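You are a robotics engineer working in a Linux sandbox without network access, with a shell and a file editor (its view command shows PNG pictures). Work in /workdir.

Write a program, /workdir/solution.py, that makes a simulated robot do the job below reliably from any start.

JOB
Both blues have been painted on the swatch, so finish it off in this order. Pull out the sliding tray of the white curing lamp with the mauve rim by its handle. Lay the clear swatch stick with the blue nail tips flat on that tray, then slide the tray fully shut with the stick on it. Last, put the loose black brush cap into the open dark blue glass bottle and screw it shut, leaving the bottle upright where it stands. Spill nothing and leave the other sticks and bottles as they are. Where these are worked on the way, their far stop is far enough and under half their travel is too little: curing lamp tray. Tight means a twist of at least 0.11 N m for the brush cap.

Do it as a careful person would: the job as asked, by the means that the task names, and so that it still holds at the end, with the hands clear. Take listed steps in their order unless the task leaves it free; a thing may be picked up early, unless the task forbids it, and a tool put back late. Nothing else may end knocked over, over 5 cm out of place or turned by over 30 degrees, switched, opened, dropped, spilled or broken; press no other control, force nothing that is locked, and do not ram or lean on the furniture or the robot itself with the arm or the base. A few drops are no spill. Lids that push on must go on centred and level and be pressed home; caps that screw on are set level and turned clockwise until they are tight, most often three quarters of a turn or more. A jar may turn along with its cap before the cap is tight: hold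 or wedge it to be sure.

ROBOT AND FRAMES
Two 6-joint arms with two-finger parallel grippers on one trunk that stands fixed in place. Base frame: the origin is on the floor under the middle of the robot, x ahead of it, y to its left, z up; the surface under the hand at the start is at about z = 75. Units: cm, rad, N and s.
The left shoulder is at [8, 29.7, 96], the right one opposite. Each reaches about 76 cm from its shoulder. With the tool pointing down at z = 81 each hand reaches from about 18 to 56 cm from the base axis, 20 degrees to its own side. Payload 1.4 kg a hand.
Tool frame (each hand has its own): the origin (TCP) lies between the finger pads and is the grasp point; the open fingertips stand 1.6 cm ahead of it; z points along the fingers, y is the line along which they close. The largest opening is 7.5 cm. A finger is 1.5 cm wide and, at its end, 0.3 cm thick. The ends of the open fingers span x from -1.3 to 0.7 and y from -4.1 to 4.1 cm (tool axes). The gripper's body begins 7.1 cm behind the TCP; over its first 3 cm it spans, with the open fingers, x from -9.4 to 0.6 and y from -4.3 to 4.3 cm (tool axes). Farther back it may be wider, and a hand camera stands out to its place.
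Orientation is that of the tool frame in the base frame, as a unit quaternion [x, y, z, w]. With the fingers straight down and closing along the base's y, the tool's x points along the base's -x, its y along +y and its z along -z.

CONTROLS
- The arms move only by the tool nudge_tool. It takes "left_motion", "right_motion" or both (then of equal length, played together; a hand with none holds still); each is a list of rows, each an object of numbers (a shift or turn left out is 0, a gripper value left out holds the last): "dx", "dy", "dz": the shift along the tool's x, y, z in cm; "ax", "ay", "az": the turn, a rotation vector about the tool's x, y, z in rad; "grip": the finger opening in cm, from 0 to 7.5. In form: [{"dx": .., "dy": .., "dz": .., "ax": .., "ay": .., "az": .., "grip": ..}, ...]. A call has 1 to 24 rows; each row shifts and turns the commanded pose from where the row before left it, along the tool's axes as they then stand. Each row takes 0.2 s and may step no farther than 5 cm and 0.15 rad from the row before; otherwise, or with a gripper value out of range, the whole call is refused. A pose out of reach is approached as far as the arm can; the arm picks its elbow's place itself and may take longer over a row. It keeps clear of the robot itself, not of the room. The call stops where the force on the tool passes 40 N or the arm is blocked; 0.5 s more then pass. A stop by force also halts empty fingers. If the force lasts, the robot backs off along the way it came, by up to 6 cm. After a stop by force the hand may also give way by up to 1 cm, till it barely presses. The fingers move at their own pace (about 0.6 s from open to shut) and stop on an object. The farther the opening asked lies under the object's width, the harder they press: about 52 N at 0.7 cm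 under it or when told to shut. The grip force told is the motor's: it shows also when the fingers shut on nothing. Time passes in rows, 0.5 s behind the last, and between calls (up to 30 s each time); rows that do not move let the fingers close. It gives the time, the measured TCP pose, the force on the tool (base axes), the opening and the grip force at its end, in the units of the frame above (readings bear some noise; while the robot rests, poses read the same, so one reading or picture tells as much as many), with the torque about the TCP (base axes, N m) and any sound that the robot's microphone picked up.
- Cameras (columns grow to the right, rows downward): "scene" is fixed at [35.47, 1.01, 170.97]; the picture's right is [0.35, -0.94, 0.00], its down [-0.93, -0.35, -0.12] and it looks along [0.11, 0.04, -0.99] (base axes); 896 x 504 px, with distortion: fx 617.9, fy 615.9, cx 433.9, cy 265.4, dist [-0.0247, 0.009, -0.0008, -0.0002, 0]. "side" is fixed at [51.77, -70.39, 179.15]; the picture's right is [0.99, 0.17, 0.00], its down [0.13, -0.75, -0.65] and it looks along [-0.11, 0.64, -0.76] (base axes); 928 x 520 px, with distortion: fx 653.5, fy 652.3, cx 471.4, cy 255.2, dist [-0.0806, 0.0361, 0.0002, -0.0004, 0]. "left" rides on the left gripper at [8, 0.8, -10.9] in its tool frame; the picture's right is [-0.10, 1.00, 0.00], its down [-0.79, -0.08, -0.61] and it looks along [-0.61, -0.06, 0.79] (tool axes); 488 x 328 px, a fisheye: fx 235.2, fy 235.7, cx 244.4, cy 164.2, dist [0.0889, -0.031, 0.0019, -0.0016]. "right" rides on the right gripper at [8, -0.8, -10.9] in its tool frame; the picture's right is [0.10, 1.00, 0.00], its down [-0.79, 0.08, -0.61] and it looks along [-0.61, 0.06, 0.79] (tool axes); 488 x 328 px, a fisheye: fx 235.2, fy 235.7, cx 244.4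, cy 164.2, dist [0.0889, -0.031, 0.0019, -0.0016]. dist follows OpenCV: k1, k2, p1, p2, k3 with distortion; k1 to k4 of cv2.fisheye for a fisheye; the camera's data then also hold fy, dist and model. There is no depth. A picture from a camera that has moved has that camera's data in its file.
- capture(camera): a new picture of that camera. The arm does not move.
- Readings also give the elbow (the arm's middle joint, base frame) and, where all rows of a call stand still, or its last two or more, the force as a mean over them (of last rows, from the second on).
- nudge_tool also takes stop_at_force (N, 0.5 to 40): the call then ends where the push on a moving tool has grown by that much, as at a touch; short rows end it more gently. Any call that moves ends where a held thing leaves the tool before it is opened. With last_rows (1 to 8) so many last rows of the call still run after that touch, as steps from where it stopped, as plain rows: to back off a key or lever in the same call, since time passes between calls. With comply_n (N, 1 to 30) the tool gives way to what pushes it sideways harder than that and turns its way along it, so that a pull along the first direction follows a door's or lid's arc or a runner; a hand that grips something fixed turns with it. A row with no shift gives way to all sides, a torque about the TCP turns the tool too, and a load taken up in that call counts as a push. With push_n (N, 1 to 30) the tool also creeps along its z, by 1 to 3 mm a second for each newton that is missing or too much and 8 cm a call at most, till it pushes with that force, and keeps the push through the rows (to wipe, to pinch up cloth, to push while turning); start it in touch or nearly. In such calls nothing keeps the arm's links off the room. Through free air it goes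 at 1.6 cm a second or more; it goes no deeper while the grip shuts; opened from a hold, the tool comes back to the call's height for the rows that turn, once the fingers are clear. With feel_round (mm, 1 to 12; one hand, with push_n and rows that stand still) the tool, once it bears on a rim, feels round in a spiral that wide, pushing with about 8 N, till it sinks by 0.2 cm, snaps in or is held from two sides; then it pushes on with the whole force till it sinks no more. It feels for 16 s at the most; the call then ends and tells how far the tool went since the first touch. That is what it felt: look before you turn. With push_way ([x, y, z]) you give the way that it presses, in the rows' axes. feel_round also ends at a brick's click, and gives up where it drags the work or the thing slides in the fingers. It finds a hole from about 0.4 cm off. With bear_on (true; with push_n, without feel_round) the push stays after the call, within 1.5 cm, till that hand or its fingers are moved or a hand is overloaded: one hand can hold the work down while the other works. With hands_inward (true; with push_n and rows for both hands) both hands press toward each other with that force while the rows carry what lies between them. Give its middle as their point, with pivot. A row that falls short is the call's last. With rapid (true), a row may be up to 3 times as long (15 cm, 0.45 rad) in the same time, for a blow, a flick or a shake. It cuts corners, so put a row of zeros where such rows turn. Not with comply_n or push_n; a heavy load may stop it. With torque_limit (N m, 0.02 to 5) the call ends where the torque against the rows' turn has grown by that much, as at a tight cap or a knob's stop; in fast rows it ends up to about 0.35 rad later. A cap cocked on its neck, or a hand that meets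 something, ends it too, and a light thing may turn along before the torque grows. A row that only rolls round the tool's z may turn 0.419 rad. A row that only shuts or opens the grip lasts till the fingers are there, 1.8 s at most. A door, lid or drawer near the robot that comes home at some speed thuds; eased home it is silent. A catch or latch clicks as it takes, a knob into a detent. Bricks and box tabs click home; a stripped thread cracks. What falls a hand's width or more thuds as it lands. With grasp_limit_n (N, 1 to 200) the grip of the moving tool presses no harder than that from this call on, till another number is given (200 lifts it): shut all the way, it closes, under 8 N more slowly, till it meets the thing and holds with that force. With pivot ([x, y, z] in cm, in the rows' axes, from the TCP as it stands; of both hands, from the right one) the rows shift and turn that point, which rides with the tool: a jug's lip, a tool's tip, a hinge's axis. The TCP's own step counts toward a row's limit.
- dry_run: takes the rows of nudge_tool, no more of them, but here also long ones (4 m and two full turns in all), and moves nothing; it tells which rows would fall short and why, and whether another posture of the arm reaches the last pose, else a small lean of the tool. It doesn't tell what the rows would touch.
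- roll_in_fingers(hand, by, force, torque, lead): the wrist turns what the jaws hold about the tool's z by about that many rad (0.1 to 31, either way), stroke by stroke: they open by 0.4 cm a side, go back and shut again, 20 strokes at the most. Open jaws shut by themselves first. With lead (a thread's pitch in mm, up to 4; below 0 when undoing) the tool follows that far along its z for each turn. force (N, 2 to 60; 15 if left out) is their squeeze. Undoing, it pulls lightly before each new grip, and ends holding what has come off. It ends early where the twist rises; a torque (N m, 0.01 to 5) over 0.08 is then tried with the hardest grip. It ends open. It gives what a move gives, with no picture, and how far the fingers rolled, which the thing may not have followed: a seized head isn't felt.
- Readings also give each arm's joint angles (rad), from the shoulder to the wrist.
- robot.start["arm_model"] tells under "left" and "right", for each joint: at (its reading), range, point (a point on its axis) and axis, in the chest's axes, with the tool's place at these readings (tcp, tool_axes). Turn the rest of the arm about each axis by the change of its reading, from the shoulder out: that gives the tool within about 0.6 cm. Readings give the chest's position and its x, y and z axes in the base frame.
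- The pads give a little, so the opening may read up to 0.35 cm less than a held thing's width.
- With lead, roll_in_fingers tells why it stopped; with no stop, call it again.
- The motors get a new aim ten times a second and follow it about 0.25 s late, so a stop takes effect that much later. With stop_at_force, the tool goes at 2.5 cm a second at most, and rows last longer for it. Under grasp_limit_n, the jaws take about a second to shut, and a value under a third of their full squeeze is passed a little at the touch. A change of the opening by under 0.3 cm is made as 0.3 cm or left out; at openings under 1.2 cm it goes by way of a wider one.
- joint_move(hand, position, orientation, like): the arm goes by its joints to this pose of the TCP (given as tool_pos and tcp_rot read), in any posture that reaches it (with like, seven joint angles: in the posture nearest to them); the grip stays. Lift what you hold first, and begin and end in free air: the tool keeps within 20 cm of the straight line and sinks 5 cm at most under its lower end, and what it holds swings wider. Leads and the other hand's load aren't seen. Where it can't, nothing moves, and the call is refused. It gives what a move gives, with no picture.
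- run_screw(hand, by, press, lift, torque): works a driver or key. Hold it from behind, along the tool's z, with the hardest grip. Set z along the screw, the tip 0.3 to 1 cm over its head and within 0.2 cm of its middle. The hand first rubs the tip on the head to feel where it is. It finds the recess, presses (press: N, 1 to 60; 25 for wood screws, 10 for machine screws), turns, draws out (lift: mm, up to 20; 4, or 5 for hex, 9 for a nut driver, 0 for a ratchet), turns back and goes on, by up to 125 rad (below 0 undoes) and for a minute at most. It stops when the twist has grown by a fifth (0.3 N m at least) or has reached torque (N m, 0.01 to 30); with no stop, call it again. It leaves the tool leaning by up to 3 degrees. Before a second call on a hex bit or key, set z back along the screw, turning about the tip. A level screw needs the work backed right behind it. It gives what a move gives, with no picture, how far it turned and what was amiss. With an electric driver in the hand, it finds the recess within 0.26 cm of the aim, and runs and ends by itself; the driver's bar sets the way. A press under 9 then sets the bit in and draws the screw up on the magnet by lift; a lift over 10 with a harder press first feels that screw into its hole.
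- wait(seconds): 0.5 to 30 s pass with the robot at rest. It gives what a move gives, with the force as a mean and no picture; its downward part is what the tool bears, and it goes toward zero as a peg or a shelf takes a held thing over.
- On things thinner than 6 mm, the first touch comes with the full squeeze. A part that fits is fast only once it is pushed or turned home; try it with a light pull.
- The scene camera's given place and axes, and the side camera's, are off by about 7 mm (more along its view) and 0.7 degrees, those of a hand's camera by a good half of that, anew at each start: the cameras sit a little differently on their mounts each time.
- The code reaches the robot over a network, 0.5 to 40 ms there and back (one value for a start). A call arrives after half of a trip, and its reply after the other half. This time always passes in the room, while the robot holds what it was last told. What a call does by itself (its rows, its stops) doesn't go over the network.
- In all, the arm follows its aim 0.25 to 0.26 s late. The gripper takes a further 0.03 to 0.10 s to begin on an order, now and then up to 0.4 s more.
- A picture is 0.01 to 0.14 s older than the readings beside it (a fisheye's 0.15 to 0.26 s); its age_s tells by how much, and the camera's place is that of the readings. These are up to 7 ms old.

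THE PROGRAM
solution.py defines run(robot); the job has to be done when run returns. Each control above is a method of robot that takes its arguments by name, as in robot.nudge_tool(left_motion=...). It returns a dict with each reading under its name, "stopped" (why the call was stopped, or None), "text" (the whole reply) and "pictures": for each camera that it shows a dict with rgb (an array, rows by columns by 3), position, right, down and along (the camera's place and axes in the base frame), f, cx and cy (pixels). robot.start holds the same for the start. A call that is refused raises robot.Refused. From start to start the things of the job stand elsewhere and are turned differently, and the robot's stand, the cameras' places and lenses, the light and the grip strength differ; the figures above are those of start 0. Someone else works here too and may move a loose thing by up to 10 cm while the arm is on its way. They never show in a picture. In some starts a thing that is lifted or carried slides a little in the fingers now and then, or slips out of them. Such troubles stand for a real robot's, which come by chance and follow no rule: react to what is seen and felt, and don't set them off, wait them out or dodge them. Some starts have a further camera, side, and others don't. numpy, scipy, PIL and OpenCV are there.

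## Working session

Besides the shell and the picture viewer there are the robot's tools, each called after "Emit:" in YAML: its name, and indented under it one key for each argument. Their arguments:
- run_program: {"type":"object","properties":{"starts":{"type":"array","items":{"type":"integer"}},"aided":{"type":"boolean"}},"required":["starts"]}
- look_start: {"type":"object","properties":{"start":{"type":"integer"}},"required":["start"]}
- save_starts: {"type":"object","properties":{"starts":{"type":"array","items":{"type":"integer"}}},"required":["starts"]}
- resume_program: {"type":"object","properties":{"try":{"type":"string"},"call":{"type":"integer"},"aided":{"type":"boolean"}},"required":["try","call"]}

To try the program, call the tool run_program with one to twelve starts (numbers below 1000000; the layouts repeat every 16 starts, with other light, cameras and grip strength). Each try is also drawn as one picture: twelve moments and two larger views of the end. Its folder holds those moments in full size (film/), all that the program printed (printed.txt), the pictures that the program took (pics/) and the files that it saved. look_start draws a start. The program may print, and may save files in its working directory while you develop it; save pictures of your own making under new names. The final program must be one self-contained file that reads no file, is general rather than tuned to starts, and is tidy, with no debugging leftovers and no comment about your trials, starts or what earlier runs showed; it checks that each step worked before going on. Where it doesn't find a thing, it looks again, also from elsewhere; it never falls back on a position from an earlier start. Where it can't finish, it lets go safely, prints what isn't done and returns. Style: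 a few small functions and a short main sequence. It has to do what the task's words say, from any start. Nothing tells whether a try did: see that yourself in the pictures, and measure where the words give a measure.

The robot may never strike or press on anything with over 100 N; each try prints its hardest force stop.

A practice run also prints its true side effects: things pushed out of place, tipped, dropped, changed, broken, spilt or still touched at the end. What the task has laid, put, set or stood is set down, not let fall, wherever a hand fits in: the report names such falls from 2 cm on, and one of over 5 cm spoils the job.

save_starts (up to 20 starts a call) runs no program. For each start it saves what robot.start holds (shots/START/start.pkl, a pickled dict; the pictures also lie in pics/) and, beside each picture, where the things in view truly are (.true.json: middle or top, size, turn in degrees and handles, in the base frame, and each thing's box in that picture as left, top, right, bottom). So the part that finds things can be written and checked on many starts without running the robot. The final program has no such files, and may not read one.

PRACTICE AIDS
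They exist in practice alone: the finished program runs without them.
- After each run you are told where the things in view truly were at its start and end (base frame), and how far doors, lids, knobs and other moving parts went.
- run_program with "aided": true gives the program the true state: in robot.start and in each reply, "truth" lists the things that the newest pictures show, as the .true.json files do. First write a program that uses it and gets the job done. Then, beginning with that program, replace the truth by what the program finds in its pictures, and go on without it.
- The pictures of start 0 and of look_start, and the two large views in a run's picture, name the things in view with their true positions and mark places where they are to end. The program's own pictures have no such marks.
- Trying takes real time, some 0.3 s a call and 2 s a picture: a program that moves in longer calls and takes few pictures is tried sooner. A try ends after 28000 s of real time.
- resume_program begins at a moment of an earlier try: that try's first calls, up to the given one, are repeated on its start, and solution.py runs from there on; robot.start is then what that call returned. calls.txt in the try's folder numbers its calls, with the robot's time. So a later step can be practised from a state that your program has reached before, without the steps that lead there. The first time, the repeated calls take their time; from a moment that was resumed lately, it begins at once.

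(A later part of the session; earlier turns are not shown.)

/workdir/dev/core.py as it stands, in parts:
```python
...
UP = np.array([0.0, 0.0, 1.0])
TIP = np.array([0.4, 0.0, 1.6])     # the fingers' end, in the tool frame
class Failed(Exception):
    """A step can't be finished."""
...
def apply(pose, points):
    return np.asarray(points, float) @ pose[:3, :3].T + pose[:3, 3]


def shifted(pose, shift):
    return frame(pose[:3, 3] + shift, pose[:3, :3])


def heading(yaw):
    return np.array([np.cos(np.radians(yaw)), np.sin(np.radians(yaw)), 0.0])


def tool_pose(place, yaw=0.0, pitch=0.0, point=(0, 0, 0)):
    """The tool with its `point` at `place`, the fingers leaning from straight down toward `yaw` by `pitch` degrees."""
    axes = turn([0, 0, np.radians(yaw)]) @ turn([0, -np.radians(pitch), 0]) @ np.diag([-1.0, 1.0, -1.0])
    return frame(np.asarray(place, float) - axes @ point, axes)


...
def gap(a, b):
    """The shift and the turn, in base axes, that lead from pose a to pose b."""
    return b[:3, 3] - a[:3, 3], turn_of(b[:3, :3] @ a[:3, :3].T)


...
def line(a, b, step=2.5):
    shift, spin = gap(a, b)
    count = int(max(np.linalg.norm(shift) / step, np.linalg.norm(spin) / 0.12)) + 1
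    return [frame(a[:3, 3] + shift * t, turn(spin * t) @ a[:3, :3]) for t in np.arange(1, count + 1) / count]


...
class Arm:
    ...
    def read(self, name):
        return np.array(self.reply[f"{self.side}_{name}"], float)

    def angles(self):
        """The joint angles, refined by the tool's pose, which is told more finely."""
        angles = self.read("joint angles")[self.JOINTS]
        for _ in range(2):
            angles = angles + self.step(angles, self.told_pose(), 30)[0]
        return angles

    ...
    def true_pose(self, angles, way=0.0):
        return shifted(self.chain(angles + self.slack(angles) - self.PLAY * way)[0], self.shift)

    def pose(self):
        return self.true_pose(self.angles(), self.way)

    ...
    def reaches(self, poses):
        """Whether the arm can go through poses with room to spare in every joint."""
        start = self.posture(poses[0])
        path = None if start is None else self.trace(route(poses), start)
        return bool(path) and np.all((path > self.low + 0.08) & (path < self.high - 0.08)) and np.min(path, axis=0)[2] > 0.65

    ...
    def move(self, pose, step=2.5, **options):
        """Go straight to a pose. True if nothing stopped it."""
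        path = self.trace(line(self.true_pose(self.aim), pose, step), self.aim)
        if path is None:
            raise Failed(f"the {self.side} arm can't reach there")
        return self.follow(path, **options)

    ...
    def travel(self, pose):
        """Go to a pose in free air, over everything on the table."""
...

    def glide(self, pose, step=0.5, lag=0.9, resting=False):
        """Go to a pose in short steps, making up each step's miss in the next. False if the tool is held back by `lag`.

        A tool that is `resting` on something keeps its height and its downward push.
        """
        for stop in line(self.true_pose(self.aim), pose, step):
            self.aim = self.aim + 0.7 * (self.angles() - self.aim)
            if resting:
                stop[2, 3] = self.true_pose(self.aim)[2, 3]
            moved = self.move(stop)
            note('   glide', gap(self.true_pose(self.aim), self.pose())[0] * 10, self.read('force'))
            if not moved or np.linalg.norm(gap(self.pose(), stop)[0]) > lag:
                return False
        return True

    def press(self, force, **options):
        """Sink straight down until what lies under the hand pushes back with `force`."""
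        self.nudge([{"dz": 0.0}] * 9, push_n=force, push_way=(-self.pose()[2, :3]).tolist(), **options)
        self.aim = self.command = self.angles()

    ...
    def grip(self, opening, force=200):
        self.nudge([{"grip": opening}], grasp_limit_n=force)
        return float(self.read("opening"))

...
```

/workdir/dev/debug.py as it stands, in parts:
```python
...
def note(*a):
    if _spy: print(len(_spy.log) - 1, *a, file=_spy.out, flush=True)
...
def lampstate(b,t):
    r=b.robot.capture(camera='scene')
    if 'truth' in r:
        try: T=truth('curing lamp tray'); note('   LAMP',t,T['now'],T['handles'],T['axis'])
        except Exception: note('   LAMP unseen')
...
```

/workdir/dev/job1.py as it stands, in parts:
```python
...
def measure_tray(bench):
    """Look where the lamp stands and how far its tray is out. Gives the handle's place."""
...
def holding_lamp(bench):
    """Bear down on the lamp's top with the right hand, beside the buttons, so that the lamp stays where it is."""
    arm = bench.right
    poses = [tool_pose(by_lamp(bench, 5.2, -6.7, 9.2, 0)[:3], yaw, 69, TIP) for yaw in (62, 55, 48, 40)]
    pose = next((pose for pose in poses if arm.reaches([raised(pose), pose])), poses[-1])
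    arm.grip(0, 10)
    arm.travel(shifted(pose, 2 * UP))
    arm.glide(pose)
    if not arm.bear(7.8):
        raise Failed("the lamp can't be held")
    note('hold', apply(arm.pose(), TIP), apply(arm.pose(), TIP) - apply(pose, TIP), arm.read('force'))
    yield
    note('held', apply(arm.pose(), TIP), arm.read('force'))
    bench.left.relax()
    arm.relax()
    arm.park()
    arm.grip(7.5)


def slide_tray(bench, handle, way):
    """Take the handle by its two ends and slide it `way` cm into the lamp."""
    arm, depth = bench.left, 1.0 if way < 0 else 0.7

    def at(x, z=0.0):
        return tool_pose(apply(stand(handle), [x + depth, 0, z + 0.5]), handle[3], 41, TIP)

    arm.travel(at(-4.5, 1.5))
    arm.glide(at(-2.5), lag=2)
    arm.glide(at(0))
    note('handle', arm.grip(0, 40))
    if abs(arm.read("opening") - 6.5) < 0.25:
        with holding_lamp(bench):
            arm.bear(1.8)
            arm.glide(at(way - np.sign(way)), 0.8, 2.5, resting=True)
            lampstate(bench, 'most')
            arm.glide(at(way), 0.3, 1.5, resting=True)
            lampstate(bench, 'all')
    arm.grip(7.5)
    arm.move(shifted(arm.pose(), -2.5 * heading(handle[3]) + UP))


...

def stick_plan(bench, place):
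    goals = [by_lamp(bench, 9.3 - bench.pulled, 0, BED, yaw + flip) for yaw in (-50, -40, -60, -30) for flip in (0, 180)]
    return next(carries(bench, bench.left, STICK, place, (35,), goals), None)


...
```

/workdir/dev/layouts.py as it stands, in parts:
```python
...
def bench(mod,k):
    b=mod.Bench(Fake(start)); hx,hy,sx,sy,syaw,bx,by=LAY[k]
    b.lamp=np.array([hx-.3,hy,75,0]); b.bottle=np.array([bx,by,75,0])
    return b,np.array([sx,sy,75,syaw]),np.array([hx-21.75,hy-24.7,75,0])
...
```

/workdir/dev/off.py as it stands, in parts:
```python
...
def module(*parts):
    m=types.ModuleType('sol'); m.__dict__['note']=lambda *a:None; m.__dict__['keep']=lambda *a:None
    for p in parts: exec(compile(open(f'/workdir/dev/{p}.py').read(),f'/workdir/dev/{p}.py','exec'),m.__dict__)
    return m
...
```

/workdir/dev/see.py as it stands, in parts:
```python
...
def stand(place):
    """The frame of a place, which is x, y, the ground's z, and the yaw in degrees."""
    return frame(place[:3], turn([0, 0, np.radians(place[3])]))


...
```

Emit:
run_program:
  starts: [0,9,37,42]
  aided: true

```text
start 0: the program ran to its end; ended at 387 s after 308 calls; force stops 0; side effects: none; picture: runs/022_start0/film.png
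truly, at the start (base frame, cm): curing lamp tray middle [70.7, 14.5, 76.2], slid to 0.0 (shut 0.0, open 12.5); blue swatch stick middle [45.8, 19.4, 75.2], turned -151.0 degrees; curing lamp bed top [72.0, 14.5, 76.2], turned -90.0 degrees; blue polish bottle middle [46.3, 1.4, 77.6], turned -166.0 degrees; brush cap middle [41.7, -10.2, 75.9], turned -90.0 degrees; practice tip stick middle [51.3, 40.3, 75.2], turned -90.0 degrees; practice tip stick middle [54.4, 40.2, 75.2], turned -92.0 degrees; practice tip stick middle [57.5, 39.0, 75.2], turned -89.0 degrees; thirty second button middle [67.5, 18.1, 84.3], slid to -0.0 (shut 0.0, open 0.2); sixty second button middle [67.5, 14.5, 84.3], slid to -0.0 (shut 0.0, open 0.2); dryer fan middle [67.6, 37.5, 83.2], turned to -0.0 degrees (shut 0.0, open 360.0); ninety-nine second button middle [67.5, 10.9, 84.3], slid to -0.0 (shut 0.0, open 0.2); yellow swatch stick middle [59.5, -2.4, 75.3], turned 179.0 degrees; nail dryer middle [68.0, 37.5, 79.9], turned -90.0 degrees; brush cap middle [57.8, -22.4, 76.0], turned -47.0 degrees; green swatch stick middle [58.1, -26.3, 75.3], turned -177.0 degrees
truly, at the end (base frame, cm): curing lamp tray middle [70.6, 14.5, 76.2], slid to -0.0 (shut 0.0, open 12.5); blue swatch stick middle [71.5, 14.5, 76.4], turned 129.0 degrees; curing lamp bed top [71.9, 14.5, 76.2], turned -91.0 degrees; blue polish bottle middle [46.3, 1.4, 77.6], turned -166.0 degrees; practice tip stick middle [51.3, 40.3, 75.2], turned -90.0 degrees; practice tip stick middle [54.4, 40.2, 75.2], turned -92.0 degrees; purple swatch stick middle [57.6, -43.5, 75.3], turned -178.0 degrees; pink swatch stick middle [57.8, -37.2, 75.3], turned -179.0 degrees; lint-free wipe middle [55.6, -51.6, 75.0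], its own corners [[52.2, -48.7, 75.0], [52.8, -54.9, 75.0], [59.0, -54.5, 75.0], [58.4, -48.3, 75.0]], 100% lying open; orange swatch stick middle [58.2, -40.3, 75.3], turned 178.0 degrees; practice tip stick middle [57.5, 39.0, 75.2], turned -89.0 degrees; lint-free wipe middle [53.9, -59.1, 75.0], its own corners [[51.1, -55.6, 75.0], [50.5, -61.8, 75.1], [56.7, -62.6, 75.0], [57.3, -56.4, 75.1]], 100% lying open; brush cap middle [57.8, -22.4, 76.0], turned -47.0 degrees; green swatch stick middle [58.1, -26.3, 75.3], turned -177.0 degrees; brush cap middle [41.7, -10.2, 75.9], turned -90.0 degrees; dryer fan middle [67.6, 37.5, 83.2], turned to -0.0 degrees (shut 0.0, open 360.0)
truly, parts that move: curing lamp tray slides from 0 (shut) to 125 (open) mm: 0 at the start, 0 to 116.9 on the way, -0 at the end; thirty second button slides from 0 (shut) to 2 (open) mm: -0 at the start, -0 to -0 on the way, -0 at the end; sixty second button slides from 0 (shut) to 2 (open) mm: -0 at the start, -0 to -0 on the way, -0 at the end; dryer fan turns from 0 (shut) to 360 (open) degrees: -0 at the start, -0 to -0 on the way, -0 at the end; ninety-nine second button slides from 0 (shut) to 2 (open) mm: -0 at the start, -0 to -0 on the way, -0 at the end; dryer switch turns from -12 (shut) to 12 (open) degrees: -12 at the start, -12 to -12 on the way, -12 at the end; cleanser dispenser lid turns from 0 (shut) to 125 (open) degrees: 0 at the start, 0 to 0 on the way, 0 at the end

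start 9: the program ran to its end; ended at 413 s after 333 calls; force stops 0; side effects: none; picture: runs/022_start9/film.png
truly, at the start (base frame, cm): curing lamp tray middle [65.7, 9.5, 76.2], slid to 0.0 (shut 0.0, open 12.5); blue swatch stick middle [23.9, 11.5, 75.2], turned 34.0 degrees; blue polish bottle middle [35.9, -10.5, 77.6], turned -10.0 degrees; brush cap middle [36.7, -15.2, 75.9], turned -90.0 degrees; yellow swatch stick middle [54.5, -7.4, 75.3], turned 179.0 degrees; practice tip stick middle [46.3, 35.3, 75.2], turned -90.0 degrees; thirty second button middle [62.5, 13.1, 84.3], slid to -0.0 (shut 0.0, open 0.2); sixty second button middle [62.5, 9.5, 84.3], slid to -0.0 (shut 0.0, open 0.2); practice tip stick middle [49.4, 35.2, 75.2], turned -92.0 degrees; ninety-nine second button middle [62.5, 5.9, 84.3], slid to -0.0 (shut 0.0, open 0.2); brush cap middle [52.8, -27.4, 76.0], turned -47.0 degrees; practice tip stick middle [52.5, 34.0, 75.2], turned -89.0 degrees; green swatch stick middle [53.1, -31.3, 75.3], turned -177.0 degrees; dryer fan middle [62.6, 32.5, 83.2], turned to -0.0 degrees (shut 0.0, open 360.0); nail dryer middle [63.0, 32.5, 79.9], turned -90.0 degrees; blue gel bottle middle [60.4, -28.9, 77.7], turned -4.0 degrees
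truly, at the end (base frame, cm): curing lamp tray middle [65.1, 9.6, 76.2], slid to -0.0 (shut 0.0, open 12.5); blue swatch stick middle [65.9, 9.8, 76.4], turned 120.0 degrees; curing lamp bed top [66.4, 9.6, 76.2], turned -91.0 degrees; blue polish bottle middle [35.9, -10.5, 77.6], turned -10.0 degrees; practice tip stick middle [46.3, 35.3, 75.2], turned -90.0 degrees; practice tip stick middle [49.4, 35.2, 75.2], turned -92.0 degrees; pink swatch stick middle [52.8, -42.2, 75.3], turned -179.0 degrees; purple swatch stick middle [52.6, -48.5, 75.3], turned -178.0 degrees; orange swatch stick middle [53.2, -45.3, 75.3], turned 178.0 degrees; practice tip stick middle [52.5, 34.0, 75.2], turned -89.0 degrees; brush cap middle [52.8, -27.4, 76.0], turned -47.0 degrees; lint-free wipe middle [50.6, -56.6, 75.0], its own corners [[47.2, -53.7, 75.0], [47.8, -59.9, 75.0], [54.0, -59.5, 75.0], [53.4, -53.3, 75.0]], 100% lying open; green swatch stick middle [53.1, -31.3, 75.3], turned -177.0 degrees; brush cap middle [36.7, -15.2, 75.9], turned -90.0 degrees; lint-free wipe middle [48.9, -64.1, 75.0], its own corners [[46.1, -60.6, 75.0], [45.5, -66.8, 75.1], [51.7, -67.6, 75.0], [52.3, -61.4, 75.1]], 100% lying open; dryer fan middle [62.6, 32.5, 83.2], turned to -0.0 degrees (shut 0.0, open 360.0)
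truly, parts that move: curing lamp tray slides from 0 (shut) to 125 (open) mm: 0 at the start, 0 to 111.3 on the way, -0 at the end; thirty second button slides from 0 (shut) to 2 (open) mm: -0 at the start, -0 to -0 on the way, -0 at the end; sixty second button slides from 0 (shut) to 2 (open) mm: -0 at the start, -0 to -0 on the way, -0 at the end; ninety-nine second button slides from 0 (shut) to 2 (open) mm: -0 at the start, -0 to -0 on the way, -0 at the end; dryer fan turns from 0 (shut) to 360 (open) degrees: -0 at the start, -0 to -0 on the way, -0 at the end; dryer switch turns from -12 (shut) to 12 (open) degrees: -12 at the start, -12 to -12 on the way, -12 at the end

start 37: the program ran to its end; ended at 448 s after 353 calls; force stops 0; side effects: none; picture: runs/022_start37/film.png
truly, at the start (base frame, cm): curing lamp tray middle [70.7, 4.5, 76.2], slid to 0.0 (shut 0.0, open 12.5); blue swatch stick middle [28.2, 13.2, 75.2], turned 93.0 degrees; curing lamp bed top [72.0, 4.5, 76.2], turned -90.0 degrees; blue polish bottle middle [31.5, -14.3, 77.6], turned -42.0 degrees; brush cap middle [41.7, -20.2, 75.9], turned -90.0 degrees; yellow swatch stick middle [59.5, -12.4, 75.3], turned 179.0 degrees; brush cap middle [57.8, -32.4, 76.0], turned -47.0 degrees; green swatch stick middle [58.1, -36.3, 75.3], turned -177.0 degrees; practice tip stick middle [51.3, 30.3, 75.2], turned -90.0 degrees; practice tip stick middle [54.4, 30.2, 75.2], turned -92.0 degrees; ninety-nine second button middle [67.5, 0.9, 84.3], slid to -0.0 (shut 0.0, open 0.2); blue gel bottle middle [65.4, -33.9, 77.7], turned -4.0 degrees; practice tip stick middle [57.5, 29.0, 75.2], turned -89.0 degrees; flowered work mat middle [65.8, -33.0, 75.1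], turned -90.0 degrees; sixty second button middle [67.5, 4.5, 84.3], slid to -0.0 (shut 0.0, open 0.2); thirty second button middle [67.5, 8.1, 84.3], slid to -0.0 (shut 0.0, open 0.2)
truly, at the end (base frame, cm): curing lamp tray middle [70.2, 5.3, 76.2], slid to -0.0 (shut 0.0, open 12.5); blue swatch stick middle [71.0, 5.5, 76.4], turned 131.0 degrees; curing lamp bed top [71.5, 5.3, 76.2], turned -90.0 degrees; blue polish bottle middle [31.5, -14.3, 77.6], turned -42.0 degrees; brush cap middle [41.7, -20.2, 75.9], turned -90.0 degrees; practice tip stick middle [51.3, 30.3, 75.2], turned -90.0 degrees; practice tip stick middle [54.4, 30.2, 75.2], turned -92.0 degrees; brush cap middle [57.8, -32.4, 76.0], turned -47.0 degrees; pink swatch stick middle [57.8, -47.2, 75.3], turned -179.0 degrees; green swatch stick middle [58.1, -36.3, 75.3], turned -177.0 degrees; orange swatch stick middle [58.1, -50.3, 75.3], turned 178.0 degrees; purple swatch stick middle [57.5, -53.5, 75.3], turned -178.0 degrees; practice tip stick middle [57.5, 29.0, 75.2], turned -89.0 degrees; spray bottle middle [61.6, 67.0, 100.5], turned -160.0 degrees; lint-free wipe middle [55.6, -61.6, 75.0], its own corners [[52.2, -58.7, 75.0], [52.8, -64.9, 75.0], [59.0, -64.5, 75.0], [58.4, -58.3, 75.0]], 100% lying open; brush cap middle [68.1, -39.6, 79.3], turned -117.0 degrees
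truly, parts that move: curing lamp tray slides from 0 (shut) to 125 (open) mm: 0 at the start, 0 to 114.6 on the way, -0 at the end; ninety-nine second button slides from 0 (shut) to 2 (open) mm: -0 at the start, -0 to -0 on the way, -0 at the end; sixty second button slides from 0 (shut) to 2 (open) mm: -0 at the start, -0 to -0 on the way, -0 at the end; thirty second button slides from 0 (shut) to 2 (open) mm: -0 at the start, -0 to -0 on the way, -0 at the end; dryer fan turns from 0 (shut) to 360 (open) degrees: -0 at the start, -0 to -0 on the way, -0 at the end; dryer switch turns from -12 (shut) to 12 (open) degrees: -12 at the start, -12 to -12 on the way, -12 at the end

start 42: the program ran to its end; ended at 395 s after 306 calls; force stops 0; side effects: none; picture: runs/022_start42/film.png
truly, at the start (base frame, cm): curing lamp tray middle [70.7, 4.5, 76.2], slid to 0.0 (shut 0.0, open 12.5); blue swatch stick middle [47.0, 8.5, 75.2], turned -5.0 degrees; curing lamp bed top [72.0, 4.5, 76.2], turned -90.0 degrees; blue polish bottle middle [38.9, -9.5, 77.6], turned -126.0 degrees; brush cap middle [41.7, -20.2, 75.9], turned -90.0 degrees; yellow swatch stick middle [59.5, -12.4, 75.3], turned 179.0 degrees; practice tip stick middle [51.3, 30.3, 75.2], turned -90.0 degrees; practice tip stick middle [54.4, 30.2, 75.2], turned -92.0 degrees; brush cap middle [57.8, -32.4, 76.0], turned -47.0 degrees; practice tip stick middle [57.5, 29.0, 75.2], turned -89.0 degrees; thirty second button middle [67.5, 8.1, 84.3], slid to -0.0 (shut 0.0, open 0.2); green swatch stick middle [58.1, -36.3, 75.3], turned -177.0 degrees; sixty second button middle [67.5, 4.5, 84.3], slid to -0.0 (shut 0.0, open 0.2); ninety-nine second button middle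 [67.5, 0.9, 84.3], slid to -0.0 (shut 0.0, open 0.2); dryer fan middle [67.6, 27.5, 83.2], turned to -0.0 degrees (shut 0.0, open 360.0); blue gel bottle middle [65.4, -33.9, 77.7], turned -4.0 degrees
truly, at the end (base frame, cm): curing lamp tray middle [70.8, 4.4, 76.2], slid to -0.0 (shut 0.0, open 12.5); blue swatch stick middle [71.7, 4.5, 76.4], turned -50.0 degrees; curing lamp bed top [72.1, 4.4, 76.2], turned -91.0 degrees; blue polish bottle middle [38.9, -9.5, 77.6], turned -126.0 degrees; brush cap middle [41.7, -20.2, 75.9], turned -90.0 degrees; practice tip stick middle [51.3, 30.3, 75.2], turned -90.0 degrees; practice tip stick middle [54.4, 30.2, 75.2], turned -92.0 degrees; brush cap middle [57.8, -32.4, 76.0], turned -47.0 degrees; pink swatch stick middle [57.8, -47.2, 75.3], turned -179.0 degrees; green swatch stick middle [58.1, -36.3, 75.3], turned -177.0 degrees; orange swatch stick middle [58.1, -50.3, 75.3], turned 178.0 degrees; purple swatch stick middle [57.5, -53.5, 75.3], turned -178.0 degrees; practice tip stick middle [57.5, 29.0, 75.2], turned -89.0 degrees; spray bottle middle [61.6, 67.0, 100.5], turned -160.0 degrees; lint-free wipe middle [55.6, -61.6, 75.0], its own corners [[52.2, -58.7, 75.0], [52.8, -64.9, 75.0], [59.0, -64.5, 75.0], [58.4, -58.3, 75.0]], 100% lying open; dryer fan middle [67.6, 27.5, 83.2], turned to -0.0 degrees (shut 0.0, open 360.0)
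truly, parts that move: curing lamp tray slides from 0 (shut) to 125 (open) mm: 0 at the start, 0 to 117 on the way, -0 at the end; thirty second button slides from 0 (shut) to 2 (open) mm: -0 at the start, -0 to -0 on the way, -0 at the end; sixty second button slides from 0 (shut) to 2 (open) mm: -0 at the start, -0 to -0 on the way, -0 at the end; ninety-nine second button slides from 0 (shut) to 2 (open) mm: -0 at the start, -0 to -0 on the way, -0 at the end; dryer fan turns from 0 (shut) to 360 (open) degrees: -0 at the start, -0 to -0 on the way, -0 at the end; dryer switch turns from -12 (shut) to 12 (open) degrees: -12 at the start, -12 to -12 on the way, -12 at the end
```

```bash
cd /workdir && cat > dev/pullforce.py <<'E'
import sys,re,glob,numpy as np
for f in sorted(glob.glob(f'/workdir/runs/{sys.argv[1]}*/notes.txt')):
    L=open(f).read().split('\n'); out=[]; on=False
    for l in L:
        if ' hold ' in l: on=True; F=[]
        if 'LAMP most' in l and on: on=False; out.append(np.mean(F,0).round(1) if F else None)
        if on and 'glide' in l: F.append([float(x) for x in l.split('[')[-1].strip(']').split()])
    print(f.split('/')[-2],*out)
E
python3 dev/pullforce.py 022; for s in 0 9 37 42; do grep -v 'calib\|glide\|bear\|None)\|find\|sight\|^ ' runs/022_start$s/notes.txt | cut -c1-130; echo; done
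```

```text
022_start0 [ 6.8 -2.   0.2] [-8.4  0.3 10.1]
022_start37 [10.1 -2.8 -3.5] [ 4.7 -2.3  0.7] [-9.3  1.9 10.9]
022_start42 [ 8.8 -4.3 -0.2] [-7.4  2.2  8.8]
022_start9 [ 7.8 -3.3 -0. ] [-8.8  1.9 11.5]
72 approach swatch stick 0.8491972088813782 [  45.46   19.37   75.   -151.  ] [  45.42   19.29   75.   -151.  ]
79 touch [ 0.18 -0.06 -0.1 ] [-2.6  0.4  5.9]
80 took 0.96 22.7 [ 0.7  -0.06 -0.1 ]
89 laid [ 0.53 -0.03  0.05] [ 1.3 -0.3  3.1]
110 pulled -0.3403361152617495
125 handle 6.52
141 hold [66.35  7.84 83.89] [ 0.29  0.15 -0.31] [-5.5 -2.8  6.3]
160    LAMP most 11.01 [[50.5, 14.6, 76.5]] [-1.0, 0.0, 0.0]
165    LAMP all 11.66 [[49.7, 14.6, 76.5]] [-1.0, 0.0, 0.0]
165 held [66.32  7.86 83.91] [-3.4 -1.4  7.7]
183 pulled 11.283836108751947
184    LAMP opened 11.68 [[49.7, 14.6, 76.5]] [-1.0, 0.0, 0.0]
197 approach swatch stick 0.8406932353973389 [ 36.42  28.7   75.   110.5 ] [ 36.21  28.66  75.   110.5 ]
204 touch [-0.15 -0.04  0.06] [-3.1 -0.3  8.1]
205 took 0.96 23.1 [ 0.   -0.19  0.06]
211 laid [ 0.74 -0.27 -0.21] [-2.4  0.5  4.5]
217 on bed 0.8269915580749512 [ 9.67 -0.    1.2 ] 129.0
227 pulled 11.201925989968677
242 handle 6.56
259 hold [65.8   7.75 83.79] [ 0.25 -0.04 -0.41] [-6.  -2.4  8.1]
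278    LAMP most 0.25 [[61.2, 14.5, 76.5]] [-1.0, -0.01, 0.0]
279 heard thud
283    LAMP all -0.0 [[61.7, 14.6, 76.5]] [-1.0, 0.01, 0.0]
283 held [65.78  7.75 83.8 ] [-4.  -1.6  8.2]
301 pulled -0.25
308    LAMP end -0.0 [[61.7, 14.6, 76.5]] [-1.0, 0.01, 0.0]

69 pulled -0.25
84 handle 6.56
101 hold [61.71  3.87 83.56] [ 0.48  0.12 -0.64] [0.2 0.5 9.9]
118    LAMP most 10.23 [[45.7, 9.9, 76.5]] [-1.0, 0.01, 0.0]
123    LAMP all 11.12 [[44.7, 9.8, 76.5]] [-1.0, 0.0, 0.0]
123 held [61.75  3.88 83.57] [ 0.4 -0.5  9. ]
141 pulled 10.748805284744988
142    LAMP opened 11.12 [[44.7, 9.8, 76.5]] [-1.0, 0.0, 0.0]
162 approach swatch stick 0.8814577460289001 [23.37 12.45 75.   33.5 ] [23.33 12.33 75.   34.  ]
169 touch [ 0.06 -0.08  0.07] [-0.3  1.6  5.8]
170 took 1.02 22.3 [-0.06 -0.    0.05]
179 laid [ 0.08 -0.15 -0.02] [-0.8  0.3  3.8]
197 approach swatch stick 0.8404706716537476 [ 36.12  24.42  75.   110.  ] [ 36.08  24.46  75.   110.5 ]
204 touch [-0.01 -0.08  0.09] [-1.8  1.9  7.1]
205 took 0.0 39.6 [-0.11 -0.15  0.07]
222 approach swatch stick 0.8356910943984985 [ 39.5   15.42  75.   110.5 ] [ 39.54  15.46  75.   111.  ]
229 touch [-0.2   0.    0.03] [-3.5  0.5  6.9]
230 took 1.02 20.9 [-0.01 -0.19  0.06]
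236 laid [ 0.42 -0.07 -0.07] [-2.1  1.3  4. ]
242 on bed 0.7900888919830322 [9.55 0.34 1.2 ] 121.5
252 pulled 10.657674262054423
267 handle 6.53
284 hold [60.49  4.25 83.56] [ 0.42  0.21 -0.64] [1.6 1.7 9.7]
302 heard thud
303    LAMP most 0.04 [[55.9, 9.7, 76.5]] [-1.0, 0.0, 0.0]
308    LAMP all -0.0 [[56.2, 9.8, 76.5]] [-1.0, 0.02, 0.0]
308 held [60.41  4.25 83.52] [-1.2  0.   8.5]
326 pulled -0.1700000000000017
333    LAMP end -0.0 [[56.2, 9.8, 76.5]] [-1.0, 0.02, 0.0]

69 pulled -0.17203590111047629
84 handle 6.55
99 hold [66.92 -1.71 83.78] [ 0.34  0.16 -0.42] [3.3 1.5 6.5]
116    LAMP most 8.24 [[51.0, 5.1, 76.5]] [-1.0, -0.02, 0.0]
121    LAMP all 9.14 [[50.1, 5.2, 76.5]] [-1.0, -0.01, 0.0]
121 held [67.   -2.86 83.13] [ 2.2 -0.4  7.2]
139 pulled 8.956858028060681
154 handle 6.59
170 hold [64.34 -0.93 83.79] [ 0.34  0.18 -0.41] [-6.2 -1.8  8.3]
176    LAMP most 10.24 [[48.9, 5.2, 76.5]] [-1.0, -0.01, 0.0]
181    LAMP all 11.45 [[47.2, 5.2, 76.5]] [-1.0, -0.02, 0.0]
181 held [64.29 -0.95 83.79] [-2.  -1.   8.4]
199 pulled 11.164572699134727
200    LAMP opened 11.45 [[47.2, 5.2, 76.5]] [-1.0, -0.02, 0.0]
214 approach swatch stick 0.7523490190505981 [27.71 12.66 75.   94.  ] [27.67 13.04 75.   93.5 ]
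221 touch [ 0.1  -0.04  0.41] [-1.   2.6  7.4]
222 took 0.0 21.9 [-0.02 -0.15  0.38]
240 approach swatch stick 0.6853066086769104 [25.62  6.25 75.   93.5 ] [25.66  6.71 75.   93.5 ]
247 touch [ 0.06 -0.05  0.48] [-1.   2.1  7.2]
248 took 0.97 21.5 [ 0.05 -0.25  0.46]
255 laid [ 0.64 -0.33  0.01] [ 0.  -0.3  3.7]
261 on bed 0.8203787207603455 [9.54 0.04 1.2 ] 131.5
271 pulled 11.027281134476986
286 handle 6.55
302 hold [63.7  -0.82 83.77] [ 0.31  0.25 -0.43] [-4.9 -2.2  8.3]
320 heard thud
323    LAMP most -0.0 [[59.8, 5.4, 76.5]] [-1.0, 0.01, 0.0]
328    LAMP all -0.0 [[61.3, 5.3, 76.5]] [-1.0, 0.0, 0.0]
328 held [63.81 -0.86 83.75] [-3.6 -0.4  7.8]
346 pulled -0.2919947801075406
353    LAMP end -0.0 [[61.3, 5.3, 76.5]] [-1.0, 0.0, 0.0]

72 approach swatch stick 0.892514169216156 [46.54  8.79 75.   -4.5 ] [46.62  8.66 75.   -4.5 ]
79 touch [-0.   -0.03 -0.01] [-1.9  0.7  5.7]
80 took 1.0 22.8 [ 0.15 -0.07 -0.01]
89 laid [ 0.14 -0.11  0.11] [-0.3 -1.5  3.7]
110 pulled -0.03929581154876346
125 handle 6.59
141 hold [67.18 -1.6  83.7 ] [ 0.41  0.12 -0.5 ] [-1.8 -0.2  6.5]
158    LAMP most 10.72 [[50.8, 4.5, 76.5]] [-1.0, 0.0, 0.0]
163    LAMP all 11.69 [[49.8, 4.6, 76.5]] [-1.0, 0.0, 0.0]
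163 held [67.2  -1.62 83.72] [-0.6  0.2  7.5]
181 pulled 11.458357386389892
182    LAMP opened 11.67 [[49.8, 4.6, 76.5]] [-1.0, 0.0, 0.0]
195 approach swatch stick 0.8541615009307861 [ 36.17  18.5   75.   -71.  ] [ 36.21  18.58  75.   -70.5 ]
202 touch [0.25 0.03 0.15] [-0.6  0.8  8.3]
203 took 1.03 10.3 [ 0.08 -0.12  0.17]
209 laid [ 0.36 -0.22 -0.02] [-3.4  1.3  2.9]
215 on bed 0.8968061804771423 [9.34 0.17 1.2 ] -49.0
225 pulled 11.498006801892522
240 handle 6.56
256 hold [66.53 -1.57 83.73] [ 0.27  0.2  -0.47] [ 0.5 -0.6  6.7]
275 heard thud
276    LAMP most -0.0 [[61.5, 4.5, 76.5]] [-1.0, -0.01, 0.0]
281    LAMP all -0.0 [[61.9, 4.6, 76.5]] [-1.0, 0.01, 0.0]
281 held [66.53 -1.58 83.7 ] [-0.8 -0.7  7.3]
299 pulled -0.13000000000000256
306    LAMP end -0.0 [[61.9, 4.6, 76.5]] [-1.0, 0.01, 0.0]
```

```bash
cd /workdir && python3 - <<'E'
s=open('dev/core.py').read()
a=s.index('    def glide(self'); b=s.index('    def press(self')
s=s[:a]+'''    def glide(self, pose, step=0.5, lag=0.9, load=None):
        """Go to a pose in short steps, making up each step's miss in the next. False if the tool is held back by `lag`.

        With `load`, the tool rests on something, and its height gives way until the upward force reads so much.
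        """
        for stop in line(self.true_pose(self.aim), pose, step):
            self.aim = self.aim + 0.7 * (self.angles() - self.aim)
            if load is not None:
                stop[2, 3] = self.true_pose(self.aim)[2, 3] - np.clip(0.12 * (load - self.read("force")[2]), -0.7, 0.7)
            moved = self.move(stop)
            note('   glide', gap(self.true_pose(self.aim), self.pose())[0] * 10, self.read('force'))
            if not moved or np.linalg.norm(gap(self.pose(), stop)[0]) > lag:
                return False
        return True

'''+s[b:]
open('dev/core.py','w').write(s)
s=open('dev/job1.py').read()
a=s.index('def slide_tray'); b=s.index('def stick_plan')
s=s[:a]+'''def slide_tray(bench, handle, out):
    """Take the handle by its two ends and slide the tray until it is `out` cm out, or shut and pushed home."""
    arm, way = bench.left, bench.pulled - out
    depth, load, beyond = (1.0, 1, 0) if out else (0.7, 5, np.clip((bench.home - bench.lamp)[:3] @ heading(handle[3]), 1, 4))

    def at(x, z=0.0):
        return tool_pose(apply(stand(handle), [x + depth, 0, z + 0.5]), handle[3], 41, TIP)

    arm.travel(at(-4.5, 1.5))
    arm.glide(at(-2.5), lag=2)
    arm.glide(at(0))
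    note('handle', arm.grip(0, 40))
    if abs(arm.read("opening") - 6.5) < 0.25:
        with holding_lamp(bench):
            arm.glide(at(np.sign(way) * max(abs(way) - 1.2, 0)), 0.7, 2.5, load)
            lampstate(bench, 'most')
            arm.glide(at(way + beyond), 0.3, 1.5, load)
            lampstate(bench, 'all')
    arm.grip(7.5)
    arm.move(shifted(arm.pose(), -2.5 * heading(handle[3]) + UP))


def move_tray(bench, out, tolerance):
    """Slide the tray until it is seen to stand `out` cm out."""
    for _ in range(4):
        handle = measure_tray(bench)
        if abs(bench.pulled - out) < tolerance:
            return
        slide_tray(bench, handle, out)
        bench.pulled = out
    raise Failed("the tray doesn't slide all the way")


'''+s[b:]
s=s.replace("5.2, -6.7, 9.2","5.2, -6.4, 9.2")
open('dev/job1.py','w').write(s)
E
cat > /tmp/t.py <<'E'
import sys; sys.path.insert(0,'/workdir')
from dev.layouts import *
mod=module('core','calib','see','bench','job1')
def win(f,rng):
    ok=[y for y in rng if f(y)]; out=[]
    for y in ok:
        if out and y-out[-1][1]==rng.step: out[-1][1]=y
        else: out.append([y,y])
    return out
for k in range(16):
    b,_,cap=bench(mod,k); R=b.right
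    ins=lambda y,a=R:a.reaches([mod.tool_pose([*b.bottle[:2],z],y,-50) for z in(90,81.5)])
    scr={p:win(lambda y:R.reaches([mod.tool_pose([*b.bottle[:2],z],y,p) for z in(83,81)]),range(-180,180,10)) for p in(0,12,25)}
    print(k,b.bottle[:2],'ins',win(ins,range(-180,180,10)),'screw',scr)
E
python3 /tmp/t.py
```

```text
0 [46.3  1.4] ins [[-80, -70], [140, 150]] screw {0: [[-70, -50], [130, 150]], 12: [[-70, 140]], 25: [[-50, 130]]}
1 [ 32.  -10.4] ins [[-90, -50], [120, 160]] screw {0: [[-80, 150]], 12: [[-70, 140]], 25: [[-60, 140]]}
2 [43.3 -6.2] ins [[-90, -60], [130, 150]] screw {0: [[-80, 140]], 12: [[-70, 140]], 25: [[-70, 130]]}
3 [ 39.4 -16.6] ins [[-100, -70], [110, 140]] screw {0: [[-90, 130]], 12: [[-80, 130]], 25: [[-80, 120]]}
4 [31.8 -7.5] ins [[-80, -40], [130, 170]] screw {0: [[-70, 150]], 12: [[-60, 150]], 25: [[-60, 140]]}
5 [ 31.5 -14.3] ins [[-100, -50], [110, 160]] screw {0: [[-80, 140]], 12: [[-70, 140]], 25: [[-70, 130]]}
6 [39.3 -1.8] ins [[-80, -60], [140, 160]] screw {0: [[-70, 150]], 12: [[-70, 150]], 25: [[-60, 140]]}
7 [36.6 -9.5] ins [[-90, -50], [120, 160]] screw {0: [[-80, 150]], 12: [[-70, 140]], 25: [[-60, 130]]}
8 [ 32.8 -10.2] ins [[-90, -50], [120, 160]] screw {0: [[-80, 150]], 12: [[-70, 140]], 25: [[-60, 130]]}
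9 [ 35.9 -10.5] ins [[-90, -50], [120, 160]] screw {0: [[-80, 140]], 12: [[-70, 140]], 25: [[-70, 130]]}
10 [38.9 -9.5] ins [[-90, -60], [120, 150]] screw {0: [[-80, 140]], 12: [[-70, 140]], 25: [[-70, 130]]}
11 [ 30.9 -24.7] ins [[-120, -60], [90, 150]] screw {0: [[-100, 130]], 12: [[-90, 120]], 25: [[-80, 110]]}
12 [35.9 -4.1] ins [[-80, -50], [130, 160]] screw {0: [[-70, 150]], 12: [[-60, 150]], 25: [[-60, 140]]}
13 [ 37.5 -18.3] ins [[-100, -60], [110, 150]] screw {0: [[-90, 130]], 12: [[-90, 130]], 25: [[-80, 120]]}
14 [40.8 -3.5] ins [[-80, -60], [130, 160]] screw {0: [[-70, 150]], 12: [[-70, 140]], 25: [[-60, 140]]}
15 [ 42.4 -20.7] ins [[-110, -80], [100, 140]] screw {0: [[-100, 130]], 12: [[-90, 120]], 25: [[-80, 110]]}
```

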